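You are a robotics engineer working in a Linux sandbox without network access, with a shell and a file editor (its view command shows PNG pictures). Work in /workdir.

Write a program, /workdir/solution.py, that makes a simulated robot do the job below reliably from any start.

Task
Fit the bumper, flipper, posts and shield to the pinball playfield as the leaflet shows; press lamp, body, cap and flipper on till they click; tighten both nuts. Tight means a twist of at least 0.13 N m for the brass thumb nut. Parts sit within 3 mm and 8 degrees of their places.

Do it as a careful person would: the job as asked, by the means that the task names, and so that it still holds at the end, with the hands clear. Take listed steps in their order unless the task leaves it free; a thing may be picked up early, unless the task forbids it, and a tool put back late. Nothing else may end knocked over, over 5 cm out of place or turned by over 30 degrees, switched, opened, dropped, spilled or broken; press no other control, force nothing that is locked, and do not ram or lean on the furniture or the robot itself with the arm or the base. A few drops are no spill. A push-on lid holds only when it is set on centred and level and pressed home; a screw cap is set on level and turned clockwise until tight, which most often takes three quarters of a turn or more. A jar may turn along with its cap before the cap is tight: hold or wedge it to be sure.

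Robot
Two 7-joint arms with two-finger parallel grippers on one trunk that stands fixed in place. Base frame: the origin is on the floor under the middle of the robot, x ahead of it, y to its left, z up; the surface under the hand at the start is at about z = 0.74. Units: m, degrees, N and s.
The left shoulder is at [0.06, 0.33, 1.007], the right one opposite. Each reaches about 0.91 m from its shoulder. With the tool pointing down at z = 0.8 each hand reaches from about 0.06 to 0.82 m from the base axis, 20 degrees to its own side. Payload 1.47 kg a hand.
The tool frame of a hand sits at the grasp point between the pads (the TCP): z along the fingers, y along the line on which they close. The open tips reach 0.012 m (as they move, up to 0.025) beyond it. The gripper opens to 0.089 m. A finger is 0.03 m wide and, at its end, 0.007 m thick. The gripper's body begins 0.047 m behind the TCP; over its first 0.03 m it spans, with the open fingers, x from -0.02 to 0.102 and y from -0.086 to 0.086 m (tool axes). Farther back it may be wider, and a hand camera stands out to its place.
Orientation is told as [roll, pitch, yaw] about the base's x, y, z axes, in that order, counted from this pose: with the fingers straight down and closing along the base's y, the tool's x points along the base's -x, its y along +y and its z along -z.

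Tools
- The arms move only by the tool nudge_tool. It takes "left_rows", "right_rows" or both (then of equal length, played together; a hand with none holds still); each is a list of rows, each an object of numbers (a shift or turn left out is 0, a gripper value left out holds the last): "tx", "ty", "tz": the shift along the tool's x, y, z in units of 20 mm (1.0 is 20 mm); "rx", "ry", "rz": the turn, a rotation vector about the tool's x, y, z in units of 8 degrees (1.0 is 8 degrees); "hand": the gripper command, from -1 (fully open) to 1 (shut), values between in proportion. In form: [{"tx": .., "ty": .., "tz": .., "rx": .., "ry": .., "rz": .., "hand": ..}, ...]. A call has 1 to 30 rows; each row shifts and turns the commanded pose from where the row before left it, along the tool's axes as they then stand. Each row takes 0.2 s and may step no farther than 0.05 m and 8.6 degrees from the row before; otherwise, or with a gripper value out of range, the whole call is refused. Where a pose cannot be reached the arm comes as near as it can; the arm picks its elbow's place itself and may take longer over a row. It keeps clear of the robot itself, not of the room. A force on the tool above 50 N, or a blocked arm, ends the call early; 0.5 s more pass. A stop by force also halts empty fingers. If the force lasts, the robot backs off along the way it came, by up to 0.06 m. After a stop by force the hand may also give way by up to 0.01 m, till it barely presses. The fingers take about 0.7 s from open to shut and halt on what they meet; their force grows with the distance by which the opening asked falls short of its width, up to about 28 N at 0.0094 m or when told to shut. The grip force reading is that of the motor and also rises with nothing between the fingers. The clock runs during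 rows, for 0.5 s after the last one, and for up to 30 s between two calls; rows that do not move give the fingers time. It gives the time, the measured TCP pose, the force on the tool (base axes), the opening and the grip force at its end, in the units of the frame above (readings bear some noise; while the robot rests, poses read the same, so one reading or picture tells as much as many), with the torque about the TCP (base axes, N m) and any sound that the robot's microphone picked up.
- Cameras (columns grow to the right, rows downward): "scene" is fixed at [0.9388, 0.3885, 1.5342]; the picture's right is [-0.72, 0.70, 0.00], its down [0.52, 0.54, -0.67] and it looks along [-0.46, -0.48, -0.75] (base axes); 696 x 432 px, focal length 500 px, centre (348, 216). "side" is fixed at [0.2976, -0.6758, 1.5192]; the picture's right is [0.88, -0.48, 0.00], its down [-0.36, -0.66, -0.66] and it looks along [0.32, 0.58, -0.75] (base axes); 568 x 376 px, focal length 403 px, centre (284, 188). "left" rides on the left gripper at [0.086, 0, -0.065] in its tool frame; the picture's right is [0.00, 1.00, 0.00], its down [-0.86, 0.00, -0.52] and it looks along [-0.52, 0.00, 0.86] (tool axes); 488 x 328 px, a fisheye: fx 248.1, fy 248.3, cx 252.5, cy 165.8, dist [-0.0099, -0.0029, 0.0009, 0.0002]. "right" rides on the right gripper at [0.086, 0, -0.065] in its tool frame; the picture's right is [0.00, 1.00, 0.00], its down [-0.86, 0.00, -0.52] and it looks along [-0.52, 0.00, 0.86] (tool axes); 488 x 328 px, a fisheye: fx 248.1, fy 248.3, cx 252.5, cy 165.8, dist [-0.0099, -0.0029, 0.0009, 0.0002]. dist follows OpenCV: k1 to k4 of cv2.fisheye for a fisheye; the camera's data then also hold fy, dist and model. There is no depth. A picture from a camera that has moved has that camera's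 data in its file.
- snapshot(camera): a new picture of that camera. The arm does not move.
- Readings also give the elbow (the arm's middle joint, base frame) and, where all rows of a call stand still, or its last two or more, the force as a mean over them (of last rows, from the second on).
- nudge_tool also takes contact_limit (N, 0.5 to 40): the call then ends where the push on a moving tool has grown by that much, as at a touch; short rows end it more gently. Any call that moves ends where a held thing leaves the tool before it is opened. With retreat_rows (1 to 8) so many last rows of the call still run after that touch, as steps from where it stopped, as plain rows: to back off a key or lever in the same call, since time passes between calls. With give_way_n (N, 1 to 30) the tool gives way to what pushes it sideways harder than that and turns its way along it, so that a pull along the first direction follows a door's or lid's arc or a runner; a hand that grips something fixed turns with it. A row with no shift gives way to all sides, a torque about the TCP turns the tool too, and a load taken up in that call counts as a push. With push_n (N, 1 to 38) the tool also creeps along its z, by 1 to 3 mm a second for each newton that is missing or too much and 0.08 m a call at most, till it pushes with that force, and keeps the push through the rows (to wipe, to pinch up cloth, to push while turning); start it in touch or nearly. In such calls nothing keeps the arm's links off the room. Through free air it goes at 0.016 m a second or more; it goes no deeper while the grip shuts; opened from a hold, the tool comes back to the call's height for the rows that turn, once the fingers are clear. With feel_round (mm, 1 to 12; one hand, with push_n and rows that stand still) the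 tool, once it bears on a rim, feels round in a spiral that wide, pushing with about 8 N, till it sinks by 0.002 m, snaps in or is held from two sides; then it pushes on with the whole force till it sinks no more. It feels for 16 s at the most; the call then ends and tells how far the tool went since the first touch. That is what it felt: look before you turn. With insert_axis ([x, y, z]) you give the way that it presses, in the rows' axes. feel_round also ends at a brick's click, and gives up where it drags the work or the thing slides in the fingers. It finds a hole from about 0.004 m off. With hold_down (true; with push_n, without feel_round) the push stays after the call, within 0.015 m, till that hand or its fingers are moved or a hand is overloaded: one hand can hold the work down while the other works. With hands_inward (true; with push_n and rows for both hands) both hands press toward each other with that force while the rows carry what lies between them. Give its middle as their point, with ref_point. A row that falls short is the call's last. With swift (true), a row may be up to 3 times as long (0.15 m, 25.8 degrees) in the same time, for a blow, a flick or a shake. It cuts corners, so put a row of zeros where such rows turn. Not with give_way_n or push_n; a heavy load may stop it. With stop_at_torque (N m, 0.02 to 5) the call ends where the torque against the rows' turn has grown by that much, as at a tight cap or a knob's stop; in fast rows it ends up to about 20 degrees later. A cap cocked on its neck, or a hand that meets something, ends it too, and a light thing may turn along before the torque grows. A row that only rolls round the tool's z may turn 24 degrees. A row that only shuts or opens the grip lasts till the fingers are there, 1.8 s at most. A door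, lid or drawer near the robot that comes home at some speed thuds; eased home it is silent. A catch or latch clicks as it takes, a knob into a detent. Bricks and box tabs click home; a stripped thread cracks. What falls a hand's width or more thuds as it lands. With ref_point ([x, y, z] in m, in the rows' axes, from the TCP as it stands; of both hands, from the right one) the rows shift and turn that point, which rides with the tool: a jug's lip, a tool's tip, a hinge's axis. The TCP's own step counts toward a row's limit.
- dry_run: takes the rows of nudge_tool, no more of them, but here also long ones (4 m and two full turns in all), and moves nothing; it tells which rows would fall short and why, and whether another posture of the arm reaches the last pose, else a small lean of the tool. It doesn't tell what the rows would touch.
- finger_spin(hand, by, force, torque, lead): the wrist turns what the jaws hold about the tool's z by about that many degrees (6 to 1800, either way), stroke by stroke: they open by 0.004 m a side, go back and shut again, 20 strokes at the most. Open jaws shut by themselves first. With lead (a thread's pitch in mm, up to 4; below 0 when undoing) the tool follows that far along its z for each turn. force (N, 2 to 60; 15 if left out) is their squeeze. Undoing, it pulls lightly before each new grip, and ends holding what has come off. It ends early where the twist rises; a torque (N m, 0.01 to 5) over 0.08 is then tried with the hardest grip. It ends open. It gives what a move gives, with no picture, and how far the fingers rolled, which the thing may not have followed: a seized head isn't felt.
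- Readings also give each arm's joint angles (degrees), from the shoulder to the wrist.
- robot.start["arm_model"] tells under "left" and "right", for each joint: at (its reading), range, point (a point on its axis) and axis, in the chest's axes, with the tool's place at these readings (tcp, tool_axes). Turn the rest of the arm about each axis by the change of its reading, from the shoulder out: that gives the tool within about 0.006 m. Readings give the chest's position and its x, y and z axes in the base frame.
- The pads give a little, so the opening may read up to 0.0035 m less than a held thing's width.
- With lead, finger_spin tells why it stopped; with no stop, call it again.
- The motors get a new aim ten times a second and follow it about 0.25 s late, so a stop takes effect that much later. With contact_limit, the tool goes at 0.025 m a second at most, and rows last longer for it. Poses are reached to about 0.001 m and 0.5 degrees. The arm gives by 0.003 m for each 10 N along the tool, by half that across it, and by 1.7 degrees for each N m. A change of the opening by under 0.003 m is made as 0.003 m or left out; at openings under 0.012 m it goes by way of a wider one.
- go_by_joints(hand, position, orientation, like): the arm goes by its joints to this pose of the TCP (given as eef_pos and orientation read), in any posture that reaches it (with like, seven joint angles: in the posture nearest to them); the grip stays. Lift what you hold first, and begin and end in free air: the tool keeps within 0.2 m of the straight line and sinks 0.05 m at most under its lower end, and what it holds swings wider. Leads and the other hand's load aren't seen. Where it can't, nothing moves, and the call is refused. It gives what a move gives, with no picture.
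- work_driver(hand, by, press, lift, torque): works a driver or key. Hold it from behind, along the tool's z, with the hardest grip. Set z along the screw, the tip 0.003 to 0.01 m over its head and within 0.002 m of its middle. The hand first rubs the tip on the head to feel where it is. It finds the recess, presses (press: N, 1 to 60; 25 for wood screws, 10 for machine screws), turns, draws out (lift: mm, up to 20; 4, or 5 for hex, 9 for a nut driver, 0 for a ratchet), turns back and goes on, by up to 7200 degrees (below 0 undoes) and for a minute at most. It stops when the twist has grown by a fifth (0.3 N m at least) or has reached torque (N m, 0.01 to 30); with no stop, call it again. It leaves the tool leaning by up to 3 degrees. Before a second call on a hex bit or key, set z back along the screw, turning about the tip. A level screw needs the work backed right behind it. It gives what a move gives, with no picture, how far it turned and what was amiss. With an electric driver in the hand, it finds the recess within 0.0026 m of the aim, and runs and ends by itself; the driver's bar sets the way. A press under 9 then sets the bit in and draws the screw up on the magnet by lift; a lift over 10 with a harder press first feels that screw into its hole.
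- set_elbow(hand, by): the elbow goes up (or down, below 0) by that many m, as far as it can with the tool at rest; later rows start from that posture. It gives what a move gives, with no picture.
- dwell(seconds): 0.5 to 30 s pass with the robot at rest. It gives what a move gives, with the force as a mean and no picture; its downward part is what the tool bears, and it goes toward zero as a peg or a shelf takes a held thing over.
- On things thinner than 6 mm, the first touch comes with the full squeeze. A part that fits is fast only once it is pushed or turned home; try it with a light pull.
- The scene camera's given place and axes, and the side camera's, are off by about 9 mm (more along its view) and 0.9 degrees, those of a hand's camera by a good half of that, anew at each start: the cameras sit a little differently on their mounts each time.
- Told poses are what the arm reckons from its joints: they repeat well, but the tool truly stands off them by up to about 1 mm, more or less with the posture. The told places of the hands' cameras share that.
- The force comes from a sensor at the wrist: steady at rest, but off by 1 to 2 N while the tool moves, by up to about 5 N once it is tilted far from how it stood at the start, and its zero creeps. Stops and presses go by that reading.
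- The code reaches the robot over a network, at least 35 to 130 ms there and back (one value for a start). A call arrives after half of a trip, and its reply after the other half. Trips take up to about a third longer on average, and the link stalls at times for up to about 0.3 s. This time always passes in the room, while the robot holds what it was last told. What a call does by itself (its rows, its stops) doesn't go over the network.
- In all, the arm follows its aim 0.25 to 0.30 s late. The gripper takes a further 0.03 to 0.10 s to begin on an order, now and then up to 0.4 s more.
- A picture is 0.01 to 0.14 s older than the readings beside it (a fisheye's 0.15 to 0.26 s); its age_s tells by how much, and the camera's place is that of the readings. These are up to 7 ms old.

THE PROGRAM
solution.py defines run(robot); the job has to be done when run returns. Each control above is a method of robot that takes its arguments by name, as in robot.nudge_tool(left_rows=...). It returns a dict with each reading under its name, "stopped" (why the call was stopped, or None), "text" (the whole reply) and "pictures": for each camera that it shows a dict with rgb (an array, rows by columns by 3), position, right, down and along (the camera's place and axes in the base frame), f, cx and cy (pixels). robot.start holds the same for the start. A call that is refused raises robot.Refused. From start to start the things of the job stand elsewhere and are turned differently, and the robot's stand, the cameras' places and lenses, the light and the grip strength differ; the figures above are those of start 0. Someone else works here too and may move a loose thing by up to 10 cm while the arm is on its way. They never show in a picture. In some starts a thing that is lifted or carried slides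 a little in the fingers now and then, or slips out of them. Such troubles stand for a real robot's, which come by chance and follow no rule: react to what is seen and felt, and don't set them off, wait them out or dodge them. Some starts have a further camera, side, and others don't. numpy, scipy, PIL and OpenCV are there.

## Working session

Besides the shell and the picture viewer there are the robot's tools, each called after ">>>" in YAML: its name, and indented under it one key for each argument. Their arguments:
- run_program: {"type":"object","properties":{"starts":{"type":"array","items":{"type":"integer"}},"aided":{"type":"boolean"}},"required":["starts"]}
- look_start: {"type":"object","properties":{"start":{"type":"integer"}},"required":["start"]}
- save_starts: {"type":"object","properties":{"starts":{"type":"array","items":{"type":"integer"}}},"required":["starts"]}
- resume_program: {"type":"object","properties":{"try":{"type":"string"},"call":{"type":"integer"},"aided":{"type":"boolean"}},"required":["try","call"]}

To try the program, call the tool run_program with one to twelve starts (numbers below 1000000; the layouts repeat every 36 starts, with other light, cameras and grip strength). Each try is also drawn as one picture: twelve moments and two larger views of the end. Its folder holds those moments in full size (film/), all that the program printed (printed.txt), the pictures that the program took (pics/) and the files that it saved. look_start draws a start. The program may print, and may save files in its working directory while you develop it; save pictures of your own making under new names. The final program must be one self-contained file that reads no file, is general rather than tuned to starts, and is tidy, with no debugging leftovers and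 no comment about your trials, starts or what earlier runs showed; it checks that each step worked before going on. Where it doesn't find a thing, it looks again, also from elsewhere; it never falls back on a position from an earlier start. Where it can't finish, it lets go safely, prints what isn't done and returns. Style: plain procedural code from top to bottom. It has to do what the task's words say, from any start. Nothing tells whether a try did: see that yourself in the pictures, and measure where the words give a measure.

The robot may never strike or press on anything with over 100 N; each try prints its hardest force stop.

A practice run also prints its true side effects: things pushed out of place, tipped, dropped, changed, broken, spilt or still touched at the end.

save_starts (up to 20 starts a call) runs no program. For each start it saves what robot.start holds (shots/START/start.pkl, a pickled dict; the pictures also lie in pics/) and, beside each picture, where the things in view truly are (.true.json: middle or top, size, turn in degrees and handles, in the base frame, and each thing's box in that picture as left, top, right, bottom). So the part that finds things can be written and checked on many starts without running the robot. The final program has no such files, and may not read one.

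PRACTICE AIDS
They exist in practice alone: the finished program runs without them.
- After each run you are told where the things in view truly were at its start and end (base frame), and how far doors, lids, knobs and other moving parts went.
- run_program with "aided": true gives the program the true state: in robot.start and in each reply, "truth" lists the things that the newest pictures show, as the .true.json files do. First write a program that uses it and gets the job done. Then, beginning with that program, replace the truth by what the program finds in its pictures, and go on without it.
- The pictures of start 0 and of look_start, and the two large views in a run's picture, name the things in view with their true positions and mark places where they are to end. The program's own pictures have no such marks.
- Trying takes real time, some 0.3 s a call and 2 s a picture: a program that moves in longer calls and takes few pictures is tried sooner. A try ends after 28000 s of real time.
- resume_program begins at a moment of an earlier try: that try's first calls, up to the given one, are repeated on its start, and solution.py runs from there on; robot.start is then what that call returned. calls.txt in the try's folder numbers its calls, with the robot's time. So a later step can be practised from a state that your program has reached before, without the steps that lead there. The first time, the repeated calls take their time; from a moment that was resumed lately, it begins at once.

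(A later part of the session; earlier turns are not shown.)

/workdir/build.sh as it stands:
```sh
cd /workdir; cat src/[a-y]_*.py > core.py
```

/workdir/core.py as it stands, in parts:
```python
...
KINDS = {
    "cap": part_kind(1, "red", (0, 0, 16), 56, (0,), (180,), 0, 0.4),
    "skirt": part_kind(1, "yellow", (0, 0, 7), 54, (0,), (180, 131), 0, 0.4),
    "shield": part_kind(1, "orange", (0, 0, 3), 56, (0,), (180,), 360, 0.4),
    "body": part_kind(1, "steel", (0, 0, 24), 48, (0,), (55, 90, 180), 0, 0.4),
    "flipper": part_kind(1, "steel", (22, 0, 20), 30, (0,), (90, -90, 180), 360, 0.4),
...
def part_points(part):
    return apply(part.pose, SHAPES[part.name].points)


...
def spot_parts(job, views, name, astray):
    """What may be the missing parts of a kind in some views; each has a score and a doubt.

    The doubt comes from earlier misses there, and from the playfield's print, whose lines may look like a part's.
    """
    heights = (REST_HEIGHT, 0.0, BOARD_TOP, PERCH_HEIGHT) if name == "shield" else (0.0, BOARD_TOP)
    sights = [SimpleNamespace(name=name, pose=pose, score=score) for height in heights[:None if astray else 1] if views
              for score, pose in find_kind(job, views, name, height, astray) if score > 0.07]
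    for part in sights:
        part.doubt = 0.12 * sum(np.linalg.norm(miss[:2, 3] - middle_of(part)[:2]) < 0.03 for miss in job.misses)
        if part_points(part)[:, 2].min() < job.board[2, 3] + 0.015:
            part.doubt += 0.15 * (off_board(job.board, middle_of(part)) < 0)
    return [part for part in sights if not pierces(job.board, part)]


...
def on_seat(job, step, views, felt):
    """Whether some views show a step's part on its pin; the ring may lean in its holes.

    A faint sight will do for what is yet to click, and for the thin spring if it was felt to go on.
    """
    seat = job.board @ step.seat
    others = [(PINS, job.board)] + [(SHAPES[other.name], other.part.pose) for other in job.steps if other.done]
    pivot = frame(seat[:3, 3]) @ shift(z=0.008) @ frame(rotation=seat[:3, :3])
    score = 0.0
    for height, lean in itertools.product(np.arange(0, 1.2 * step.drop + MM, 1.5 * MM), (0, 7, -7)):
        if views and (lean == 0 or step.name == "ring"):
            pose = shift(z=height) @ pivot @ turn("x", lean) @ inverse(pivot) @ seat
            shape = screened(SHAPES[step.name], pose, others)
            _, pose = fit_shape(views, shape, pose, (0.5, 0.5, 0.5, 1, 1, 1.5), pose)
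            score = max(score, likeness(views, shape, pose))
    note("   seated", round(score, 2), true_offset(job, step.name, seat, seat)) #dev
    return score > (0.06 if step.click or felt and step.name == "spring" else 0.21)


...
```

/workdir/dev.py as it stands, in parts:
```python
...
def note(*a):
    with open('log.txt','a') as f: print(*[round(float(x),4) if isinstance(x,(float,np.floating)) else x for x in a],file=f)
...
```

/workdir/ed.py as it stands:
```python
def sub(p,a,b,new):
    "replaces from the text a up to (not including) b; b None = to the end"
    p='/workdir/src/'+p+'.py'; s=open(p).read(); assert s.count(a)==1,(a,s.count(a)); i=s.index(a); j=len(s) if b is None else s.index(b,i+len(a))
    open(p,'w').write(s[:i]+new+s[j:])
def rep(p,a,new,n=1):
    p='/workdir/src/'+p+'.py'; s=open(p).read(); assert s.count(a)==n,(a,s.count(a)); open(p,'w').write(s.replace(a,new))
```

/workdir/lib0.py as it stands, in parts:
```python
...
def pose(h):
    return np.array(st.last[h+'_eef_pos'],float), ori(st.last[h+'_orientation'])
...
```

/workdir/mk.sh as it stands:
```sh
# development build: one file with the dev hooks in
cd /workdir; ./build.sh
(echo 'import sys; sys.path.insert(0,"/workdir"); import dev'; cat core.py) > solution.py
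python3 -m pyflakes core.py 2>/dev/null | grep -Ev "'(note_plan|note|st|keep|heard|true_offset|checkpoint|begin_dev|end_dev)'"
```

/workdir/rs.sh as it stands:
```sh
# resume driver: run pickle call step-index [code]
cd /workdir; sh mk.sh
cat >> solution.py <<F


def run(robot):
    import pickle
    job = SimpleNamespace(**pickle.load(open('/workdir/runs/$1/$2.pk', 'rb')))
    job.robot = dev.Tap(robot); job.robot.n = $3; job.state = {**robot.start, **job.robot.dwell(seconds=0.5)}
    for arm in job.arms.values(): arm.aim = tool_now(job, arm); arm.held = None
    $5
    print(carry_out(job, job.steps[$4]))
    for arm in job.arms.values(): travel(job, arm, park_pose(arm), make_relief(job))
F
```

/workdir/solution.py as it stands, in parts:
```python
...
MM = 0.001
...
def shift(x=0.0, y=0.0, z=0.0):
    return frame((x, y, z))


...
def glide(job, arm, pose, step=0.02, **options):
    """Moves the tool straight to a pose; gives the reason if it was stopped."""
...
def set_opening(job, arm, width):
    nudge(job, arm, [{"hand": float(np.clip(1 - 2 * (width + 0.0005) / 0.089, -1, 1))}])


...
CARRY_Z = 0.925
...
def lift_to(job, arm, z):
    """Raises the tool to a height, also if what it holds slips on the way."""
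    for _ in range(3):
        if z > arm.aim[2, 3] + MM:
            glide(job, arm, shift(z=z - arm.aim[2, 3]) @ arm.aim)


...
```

>>> resume_program:
  try: "041_start249"
  call: 478
  aided: true

```text
start 249: the program crashed; ended at 954 s after 49 calls; force stops 0; side effects: pop shield is still touched; picture: runs/050_start249/film.png
truly, at the start (base frame, m): pinball playfield piece middle [0.698, 0.113, 0.775], turned -79.0 degrees; skirt spring middle [0.803, 0.41, 0.744], turned -48.0 degrees; yellow bumper skirt middle [0.476, 0.385, 0.748], turned -150.0 degrees; kicker ring middle [0.544, 0.187, 0.753], turned 102.0 degrees; green star post middle [0.55, 0.123, 0.752], turned -11.0 degrees; green star post middle [0.547, -0.09, 0.752], turned 49.0 degrees; green star post middle [0.58, 0.047, 0.752], turned -15.0 degrees; orange slingshot shield middle [0.853, 0.026, 0.759], turned -80.0 degrees; orange bumper lamp middle [0.821, 0.25, 0.746], turned -107.0 degrees; white bumper body middle [0.516, 0.063, 0.755], turned -165.0 degrees; red bumper cap middle [0.556, 0.289, 0.75], turned -99.0 degrees; flipper bat middle [0.633, -0.104, 0.751], turned 53.0 degrees; brass thumb nut middle [0.699, -0.191, 0.746], turned 25.0 degrees; brass thumb nut middle [0.831, -0.179, 0.746], turned -125.0 degrees
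truly, at the end (base frame, m): pinball playfield piece middle [0.674, 0.104, 0.775], turned -86.0 degrees; yellow bumper skirt middle [0.689, 0.177, 0.785], turned -177.0 degrees; kicker ring middle [0.687, 0.177, 0.782], turned 94.0 degrees; green star post middle [0.743, 0.001, 0.786], turned 84.0 degrees; green star post middle [0.736, 0.05, 0.786], turned 67.0 degrees; green star post middle [0.7, 0.003, 0.786], turned -32.0 degrees; orange slingshot shield middle [0.721, 0.024, 0.824], turned -86.0 degrees; white bumper body middle [0.689, 0.177, 0.811], turned -159.0 degrees; red bumper cap middle [0.689, 0.177, 0.83], turned -125.0 degrees; flipper bat middle [0.632, 0.035, 0.787], turned -84.0 degrees; brass thumb nut middle [0.699, -0.191, 0.746], turned 25.0 degrees; brass thumb nut middle [0.831, -0.179, 0.746], turned -125.0 degrees; round oak rest middle [0.86, 0.021, 0.749], turned -80.0 degrees; pinball leaflet middle [1.002, 0.194, 0.873], turned -83.0 degrees; drilled oak block middle [0.739, 0.392, 0.749], turned -79.0 degrees
Traceback (most recent call last):
  File "solution.py", line 2256, in run
    print(carry_out(job, job.steps[10]))
          ~~~~~~~~~^^^^^^^^^^^^^^^^^^^^
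  File "solution.py", line 2217, in carry_out
    move_part(job, step, plan)
    ~~~~~~~~~^^^^^^^^^^^^^^^^^
  File "solution.py", line 2157, in move_part
    placed = taken and plan.direct and set_on(job, plan, step)
                                       ~~~~~~^^^^^^^^^^^^^^^^^
  File "solution.py", line 2001, in set_on
    score = see_in_hand(arm, view, attempt > 0)
  File "solution.py", line 1951, in see_in_hand
    job = JOB #dev
          ^^^
NameError: name 'JOB' is not defined
```

```bash
cd /workdir && d=$(ls -d runs/*_start249 | tail -1); echo $d; sed -E 's/ +/ /g' $d/log.txt | cut -c1-150 | grep -v board | head -24; sh rs.sh 041_start249 mid_525 525 10
```

```text
runs/050_start249
shield left STAGE rough c6.4 w68/88 az-12 t45 > az-68 t45 tilt 0>0 t 822.1 n 479
 resight 0.83 [-0.1 -0. 0.1 -0. 0. -0.1]
 set down [ 83.3 -36.3 23.9] F [-1.2 0.6 1.9] op 0.072 ['touch']
 found shield 0.76 [0.645 0.019 0.801] 0 true [-0.2 -0. -0.2] tilt 0
shield left direct c3.3 w68/82 az-56 t10 > az-4 t10 tilt 0>0 t 899.8 n 510
 resight 0.8 [ 0.6 0.1 0.1 -0.1 0. -0. ]
```

>>> resume_program:
  try: "041_start249"
  call: 525
  aided: true

```text
start 249: the program crashed; ended at 1079 s after 44 calls; force stops 0; side effects: pop shield is still touched; picture: runs/051_start249/film.png
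truly, at the start (base frame, m): pinball playfield piece middle [0.698, 0.113, 0.775], turned -79.0 degrees; skirt spring middle [0.803, 0.41, 0.744], turned -48.0 degrees; yellow bumper skirt middle [0.476, 0.385, 0.748], turned -150.0 degrees; kicker ring middle [0.544, 0.187, 0.753], turned 102.0 degrees; green star post middle [0.55, 0.123, 0.752], turned -11.0 degrees; green star post middle [0.547, -0.09, 0.752], turned 49.0 degrees; green star post middle [0.58, 0.047, 0.752], turned -15.0 degrees; orange slingshot shield middle [0.853, 0.026, 0.759], turned -80.0 degrees; orange bumper lamp middle [0.821, 0.25, 0.746], turned -107.0 degrees; white bumper body middle [0.516, 0.063, 0.755], turned -165.0 degrees; red bumper cap middle [0.556, 0.289, 0.75], turned -99.0 degrees; flipper bat middle [0.633, -0.104, 0.751], turned 53.0 degrees; brass thumb nut middle [0.699, -0.191, 0.746], turned 25.0 degrees; brass thumb nut middle [0.831, -0.179, 0.746], turned -125.0 degrees
truly, at the end (base frame, m): pinball playfield piece middle [0.674, 0.104, 0.775], turned -86.0 degrees; yellow bumper skirt middle [0.689, 0.177, 0.785], turned -177.0 degrees; kicker ring middle [0.687, 0.177, 0.782], turned 94.0 degrees; green star post middle [0.743, 0.001, 0.786], turned 84.0 degrees; green star post middle [0.736, 0.05, 0.786], turned 67.0 degrees; green star post middle [0.7, 0.003, 0.786], turned -32.0 degrees; orange slingshot shield middle [0.719, 0.024, 0.824], turned -86.0 degrees; white bumper body middle [0.689, 0.177, 0.811], turned -159.0 degrees; red bumper cap middle [0.689, 0.177, 0.83], turned -125.0 degrees; flipper bat middle [0.633, 0.035, 0.787], turned -84.0 degrees; brass thumb nut middle [0.699, -0.191, 0.746], turned 25.0 degrees; brass thumb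 nut middle [0.831, -0.179, 0.746], turned -125.0 degrees; round oak rest middle [0.86, 0.021, 0.749], turned -80.0 degrees; pinball leaflet middle [1.002, 0.194, 0.873], turned -83.0 degrees; drilled oak block middle [0.739, 0.392, 0.749], turned -79.0 degrees
Traceback (most recent call last):
  File "solution.py", line 2256, in run
    print(carry_out(job, job.steps[10]))
          ~~~~~~~~~^^^^^^^^^^^^^^^^^^^^
  File "solution.py", line 2217, in carry_out
    move_part(job, step, plan)
    ~~~~~~~~~^^^^^^^^^^^^^^^^^
  File "solution.py", line 2157, in move_part
    placed = taken and plan.direct and set_on(job, plan, step)
                                       ~~~~~~^^^^^^^^^^^^^^^^^
  File "solution.py", line 2001, in set_on
    score = see_in_hand(arm, view, attempt > 0)
  File "solution.py", line 1951, in see_in_hand
    job = JOB #dev
          ^^^
NameError: name 'JOB' is not defined
```

```bash
cd /workdir && d=$(ls -d runs/*_start249 | tail -1); echo $d; sed -E 's/ +/ /g' $d/log.txt | cut -c1-150 | grep -v board | head -24; cp v/clean3.py solution.py
```

```text
runs/051_start249
shield right STAGE c2.3 w56/70 az106 t-0 > az3 t0 tilt 0>0 t 955.9 n 526
 resight 0.78 [-2.6 -5. 0.1 -0. -0. 5.5]
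 set down [ 83.1 -36.1 23.1] F [-0.1 0.1 -0.5] op 0.0559 ['touch']
 found shield 0.64 [0.643 0.018 0.801] 0 true [-0.3 0. -0.4] tilt 0
shield left direct c3.3 w68/82 az-53 t10 > az-4 t10 tilt 0>0 t 1030.6 n 555
 resight 0.8 [-0.3 0.6 0. -0. 0. -0.1]
```

```bash
cd /workdir && sed -i 's/^    import pickle$/    import pickle, builtins/; s/^    for arm in job.arms.values(): arm.aim = tool_now(job, arm); arm.held = None$/&\n    builtins.JOB = job/' rs.sh && cat > v/drop_tail.py <<'E'


_thread_on = thread_on


def thread_on(job, arm, step, tool):
    if DROPS:
        x, y = DROPS.pop(0); note("DROP", x, y)
        glide(job, arm, shift(x * MM, y * MM) @ arm.aim)
        set_opening(job, arm, 0.088); lift_to(job, arm, CARRY_Z); set_opening(job, arm, 0)
        job.misses = []
        return False
    return _thread_on(job, arm, step, tool)


GOES = 30
E
sh rs.sh 041_start249 mid_478 478 10; cat v/drop_tail.py >> solution.py; echo 'DROPS=[(8,-4),(-7,3),(0,10),(2,-14),(14,12)]' >> solution.py
```

```text
(no output)
```

>>> resume_program:
  try: "041_start249"
  call: 478
  aided: true

```text
start 249: the program ran to its end; ended at 1739 s after 348 calls; force stops 0; side effects: none; picture: runs/052_start249/film.png
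truly, at the start (base frame, m): pinball playfield piece middle [0.698, 0.113, 0.775], turned -79.0 degrees; skirt spring middle [0.803, 0.41, 0.744], turned -48.0 degrees; yellow bumper skirt middle [0.476, 0.385, 0.748], turned -150.0 degrees; kicker ring middle [0.544, 0.187, 0.753], turned 102.0 degrees; green star post middle [0.55, 0.123, 0.752], turned -11.0 degrees; green star post middle [0.547, -0.09, 0.752], turned 49.0 degrees; green star post middle [0.58, 0.047, 0.752], turned -15.0 degrees; orange slingshot shield middle [0.853, 0.026, 0.759], turned -80.0 degrees; orange bumper lamp middle [0.821, 0.25, 0.746], turned -107.0 degrees; white bumper body middle [0.516, 0.063, 0.755], turned -165.0 degrees; red bumper cap middle [0.556, 0.289, 0.75], turned -99.0 degrees; flipper bat middle [0.633, -0.104, 0.751], turned 53.0 degrees; brass thumb nut middle [0.699, -0.191, 0.746], turned 25.0 degrees; brass thumb nut middle [0.831, -0.179, 0.746], turned -125.0 degrees
truly, at the end (base frame, m): pinball playfield piece middle [0.674, 0.104, 0.775], turned -86.0 degrees; yellow bumper skirt middle [0.689, 0.177, 0.785], turned -177.0 degrees; kicker ring middle [0.687, 0.177, 0.782], turned 94.0 degrees; green star post middle [0.743, 0.0, 0.786], turned 88.0 degrees; green star post middle [0.736, 0.05, 0.786], turned 67.0 degrees; green star post middle [0.7, 0.003, 0.786], turned -32.0 degrees; orange slingshot shield middle [0.72, 0.024, 0.799], turned -86.0 degrees; white bumper body middle [0.689, 0.177, 0.811], turned -159.0 degrees; red bumper cap middle [0.689, 0.177, 0.83], turned -125.0 degrees; flipper bat middle [0.632, 0.035, 0.787], turned -85.0 degrees; brass thumb nut middle [0.699, -0.191, 0.746], turned 25.0 degrees; brass thumb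 nut middle [0.831, -0.179, 0.746], turned -125.0 degrees; red player middle [0.453, 0.704, 0.75], turned -79.0 degrees; cracked player middle [0.555, 0.602, 0.75], turned -79.0 degrees
The shield slipped out of the fingers.
The shield slipped out of the fingers.
The shield slipped out of the fingers.
The shield slipped out of the fingers.
The shield slipped out of the fingers.
True
```

```bash
cd /workdir && d=$(ls -d runs/*_start249 | tail -1); echo $d; sed -E 's/ +/ /g' $d/log.txt | cut -c1-120 | grep -v "board\|resight" | head -70; cp v/clean3.py solution.py
```

```text
runs/052_start249
shield left STAGE rough c6.4 w68/88 az-12 t45 > az-68 t45 tilt 0>0 t 822.0 n 479
 set down [ 83.8 -36.1 23.5] F [-1.3 0.5 1.8] op 0.0715 ['touch']
 found shield 0.76 [0.646 0.019 0.801] 0 true [ 0.1 -0.8 -0.3] tilt 0
shield left direct c3.6 w68/82 az-57 t10 > az-4 t10 tilt 0>0 t 900.0 n 510
 inhand 0.72 [-0.6 0.1 0.4 -0.4 -6.7 -1.1] true [-0.2 0.8 -1.6] tilt 7
DROP 8 -4
 MISS True 0.0
 seated 0.08 true [2.3 7.4 9.4] tilt 7
 found shield 0.73 [0.734 0.016 0.811] 7 true [-0.6 -0.3 0.2] tilt 7
shield left direct c7.4 w68/82 az-6 t20 > az-6 t19 r-7 tilt 7>0 t 982.4 n 546
 inhand 0.69 [ 0.2 -0. -0. 0.5 1.2 0.2] true [0.2 0.2 0.3] tilt 0
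DROP -7 3
 MISS True 0.0
 seated 0.13 true [-5.4 -4.8 8.6] tilt 7
 found shield 0.72 [0.72 0.023 0.811] 7 true [-0.1 0.8 -0.4] tilt 7
shield left direct c5.2 w63/77 az-83 t20 > az-82 t13 r-1 tilt 7>0 t 1055.4 n 579
 inhand 0.76 [ 0. -0.4 0.7 -0.9 -2.7 1.8] true [-0.2 -1. -0.2] tilt 4
DROP 0 10
 MISS True 0.0
 seated 0.2 true [-9. -0.9 8.6] tilt 7
 found shield 0.7 [0.725 0.028 0.81 ] 7 true [ 0.2 -0.1 0.5] tilt 7
shield left direct c5.1 w63/77 az101 t-20 > az98 t-13 r1 tilt 7>0 t 1142.7 n 616
 inhand 0.81 [ 0.3 -0.2 0.6 -0.4 0.4 0.5] true [-0. 0.5 0.3] tilt 1
DROP 2 -14
 MISS True 0.0
 seated 0.1 true [13.9 0.4 10.4] tilt 16
 doubt shield 0.23 [0.763 0.047 0.758] 180
 doubt shield 0.21 [0.771 0.056 0.74 ] 180
 found shield 0.71 [0.727 0.005 0.812] 16 true [0.2 0.3 0.5] tilt 16
shield left direct c8.3 w63/77 az-78 t29 > az-83 t14 r-5 tilt 16>0 t 1278.6 n 664
 inhand 0.77 [-0.2 -0.3 -0.1 0.2 0.3 -0.1] true [-0.4 -0.4 -0. ] tilt 1
DROP 14 12
 MISS True 0.0
 seated 0.13 true [-11.1 14.4 4.4] tilt 10
 found shield 0.55 [0.741 0.033 0.802] 171 true [-1.3 1.4 0.2] tilt 10
shield right STAGE c10.5 w56/70 az-32 t64 > az-92 t-39 tilt 171>68 t 1369.2 n 707
 !! 719 ['stopped in row 1 (right hand): the held thing left the tool; the commanded pose is now the measured one']
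 grip [74.4 63.4 30.9] F [ 1.7 -0.3 1.8] op 0.0444 ['stopped in row 1 (right hand): the held thing left the tool; the co
 MISS False 0.0583
 doubt shield 0.67 [0.736 0.026 0.803] 7
 doubt shield 0.26 [0.737 0.035 0.774] 180
 doubt shield 0.64 [0.735 0.026 0.805] 7
 doubt shield 0.06 [0.857 0.018 0.74 ] 180
 doubt shield 0.59 [0.736 0.026 0.805] 7
 doubt shield 0.08 [0.753 0.344 0.758] 180
 doubt shield 0.66 [0.736 0.026 0.804] 7
 doubt shield 0.05 [0.76 0.366 0.74 ] 180
 doubt shield 0.66 [0.736 0.026 0.804] 7
 doubt shield 0.17 [0.748 0.359 0.758] 180
 doubt shield 0.66 [0.736 0.026 0.804] 7
 doubt shield 0.17 [0.748 0.359 0.758] 180
 found shield 0.67 [0.736 0.026 0.803] 7 true [-0.6 -0. 0.4] tilt 7
shield right direct c5.3 w56/70 az56 t20 > az53 t14 r3 tilt 7>0 t 1672.2 n 797
 inhand 0.82 [ 0.4 -0.6 0.6 0.4 0.2 0. ] true [-0.2 -0.5 0.9] tilt 0
 touch [89.7 46.9 24.1] F [ 0. -0.1 2. ] op 0.0559 []
 inhand 0.78 [ 0.3 -0.3 0.1 0.8 -0.1 -0.2] true [-0.2 0.9 0.1] tilt 0
 seated 0.79 true [-0.3 0.3 -1. ] tilt 0
```

```bash
cd /workdir && cat > t82.py <<'E'
import glob,re,collections,numpy as np
S=collections.defaultdict(lambda:([],[]))
for f in sorted(glob.glob('runs/0[2-5]*/log.txt')):
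    name=None
    for l in open(f):
        m=re.match(r'([a-z]+) (left|right) ',l)
        if m: name=m[1]
        m=re.match(r'\s+seated ([\d.]+) true \[(.*)\] tilt (\d+)',l)
        if m:
            o=np.array(m[2].split(),float); ok=np.hypot(*o[:2])<3 and abs(o[2])<(7 if name in('nut','lamp') else 3.5)
            S[name][not ok].append(float(m[1]))
for n,(a,b) in S.items(): print(n,len(a),'on: lowest',sorted(a)[:6],'| off: highest',sorted(b)[::-1][:6])
E
python3 t82.py
```

```text
spring 75 on: lowest [0.21, 0.23, 0.24, 0.26, 0.26, 0.27] | off: highest []
skirt 75 on: lowest [0.52, 0.64, 0.65, 0.66, 0.66, 0.67] | off: highest []
ring 69 on: lowest [0.2, 0.23, 0.25, 0.31, 0.33, 0.36] | off: highest [0.58, 0.27]
lamp 70 on: lowest [0.16, 0.16, 0.17, 0.18, 0.19, 0.19] | off: highest [0.01]
body 72 on: lowest [0.67, 0.68, 0.68, 0.69, 0.69, 0.7] | off: highest []
cap 73 on: lowest [0.7, 0.8, 0.8, 0.81, 0.82, 0.82] | off: highest [0.27]
flipper 74 on: lowest [0.59, 0.71, 0.71, 0.73, 0.74, 0.76] | off: highest []
post 219 on: lowest [0.43, 0.45, 0.47, 0.47, 0.48, 0.49] | off: highest [0.6]
shield 72 on: lowest [0.2, 0.46, 0.59, 0.61, 0.62, 0.63] | off: highest [0.2, 0.13, 0.13, 0.1, 0.08, 0.08]
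nut 148 on: lowest [0.27, 0.44, 0.45, 0.45, 0.47, 0.47] | off: highest [0.01]
```

```bash
cd /workdir && sed -i 's/            S\[name\]\[not ok\].append(float(m\[1\]))/&\n            if not ok and float(m[1])>0.21 or ok and name=="shield" and float(m[1])<0.5: print(f,name,l.strip())/' t82.py && python3 t82.py | grep log.txt; python3 - <<'E'
from ed import *
rep('i_look','''    return score > (0.06 if step.click or felt and step.name == "spring" else 0.21)''','''    return score > (0.06 if step.click or felt and step.name == "spring" else max(KINDS[step.name].least - 0.05, 0.21))''')
rep('f_find','''        if part_points(part)[:, 2].min() < job.board[2, 3] + 0.015:
''','''        if part_points(part)[:, 2].min() < job.board[2, 3] + 0.015 or part.pose[2, 2] < 0:
''')
E
sh mk.sh
```

```text
runs/020_start15/log.txt ring seated 0.27 true [-4.3 -9.4  5.9] tilt 49
runs/020_start21/log.txt cap seated 0.27 true [ -1.3  -7.1 -18.4] tilt 7
runs/023_start4/log.txt shield seated 0.46 true [-0.1  0.2 -0.5] tilt 0
runs/023_start6/log.txt post seated 0.6 true [ 2.6 -1.7 -1.7] tilt 0
runs/026_start158/log.txt ring seated 0.58 true [ 0.5 -3.1 -0.7] tilt 5
runs/026_start184/log.txt shield seated 0.2 true [0.2 1.3 0.1] tilt 15
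```

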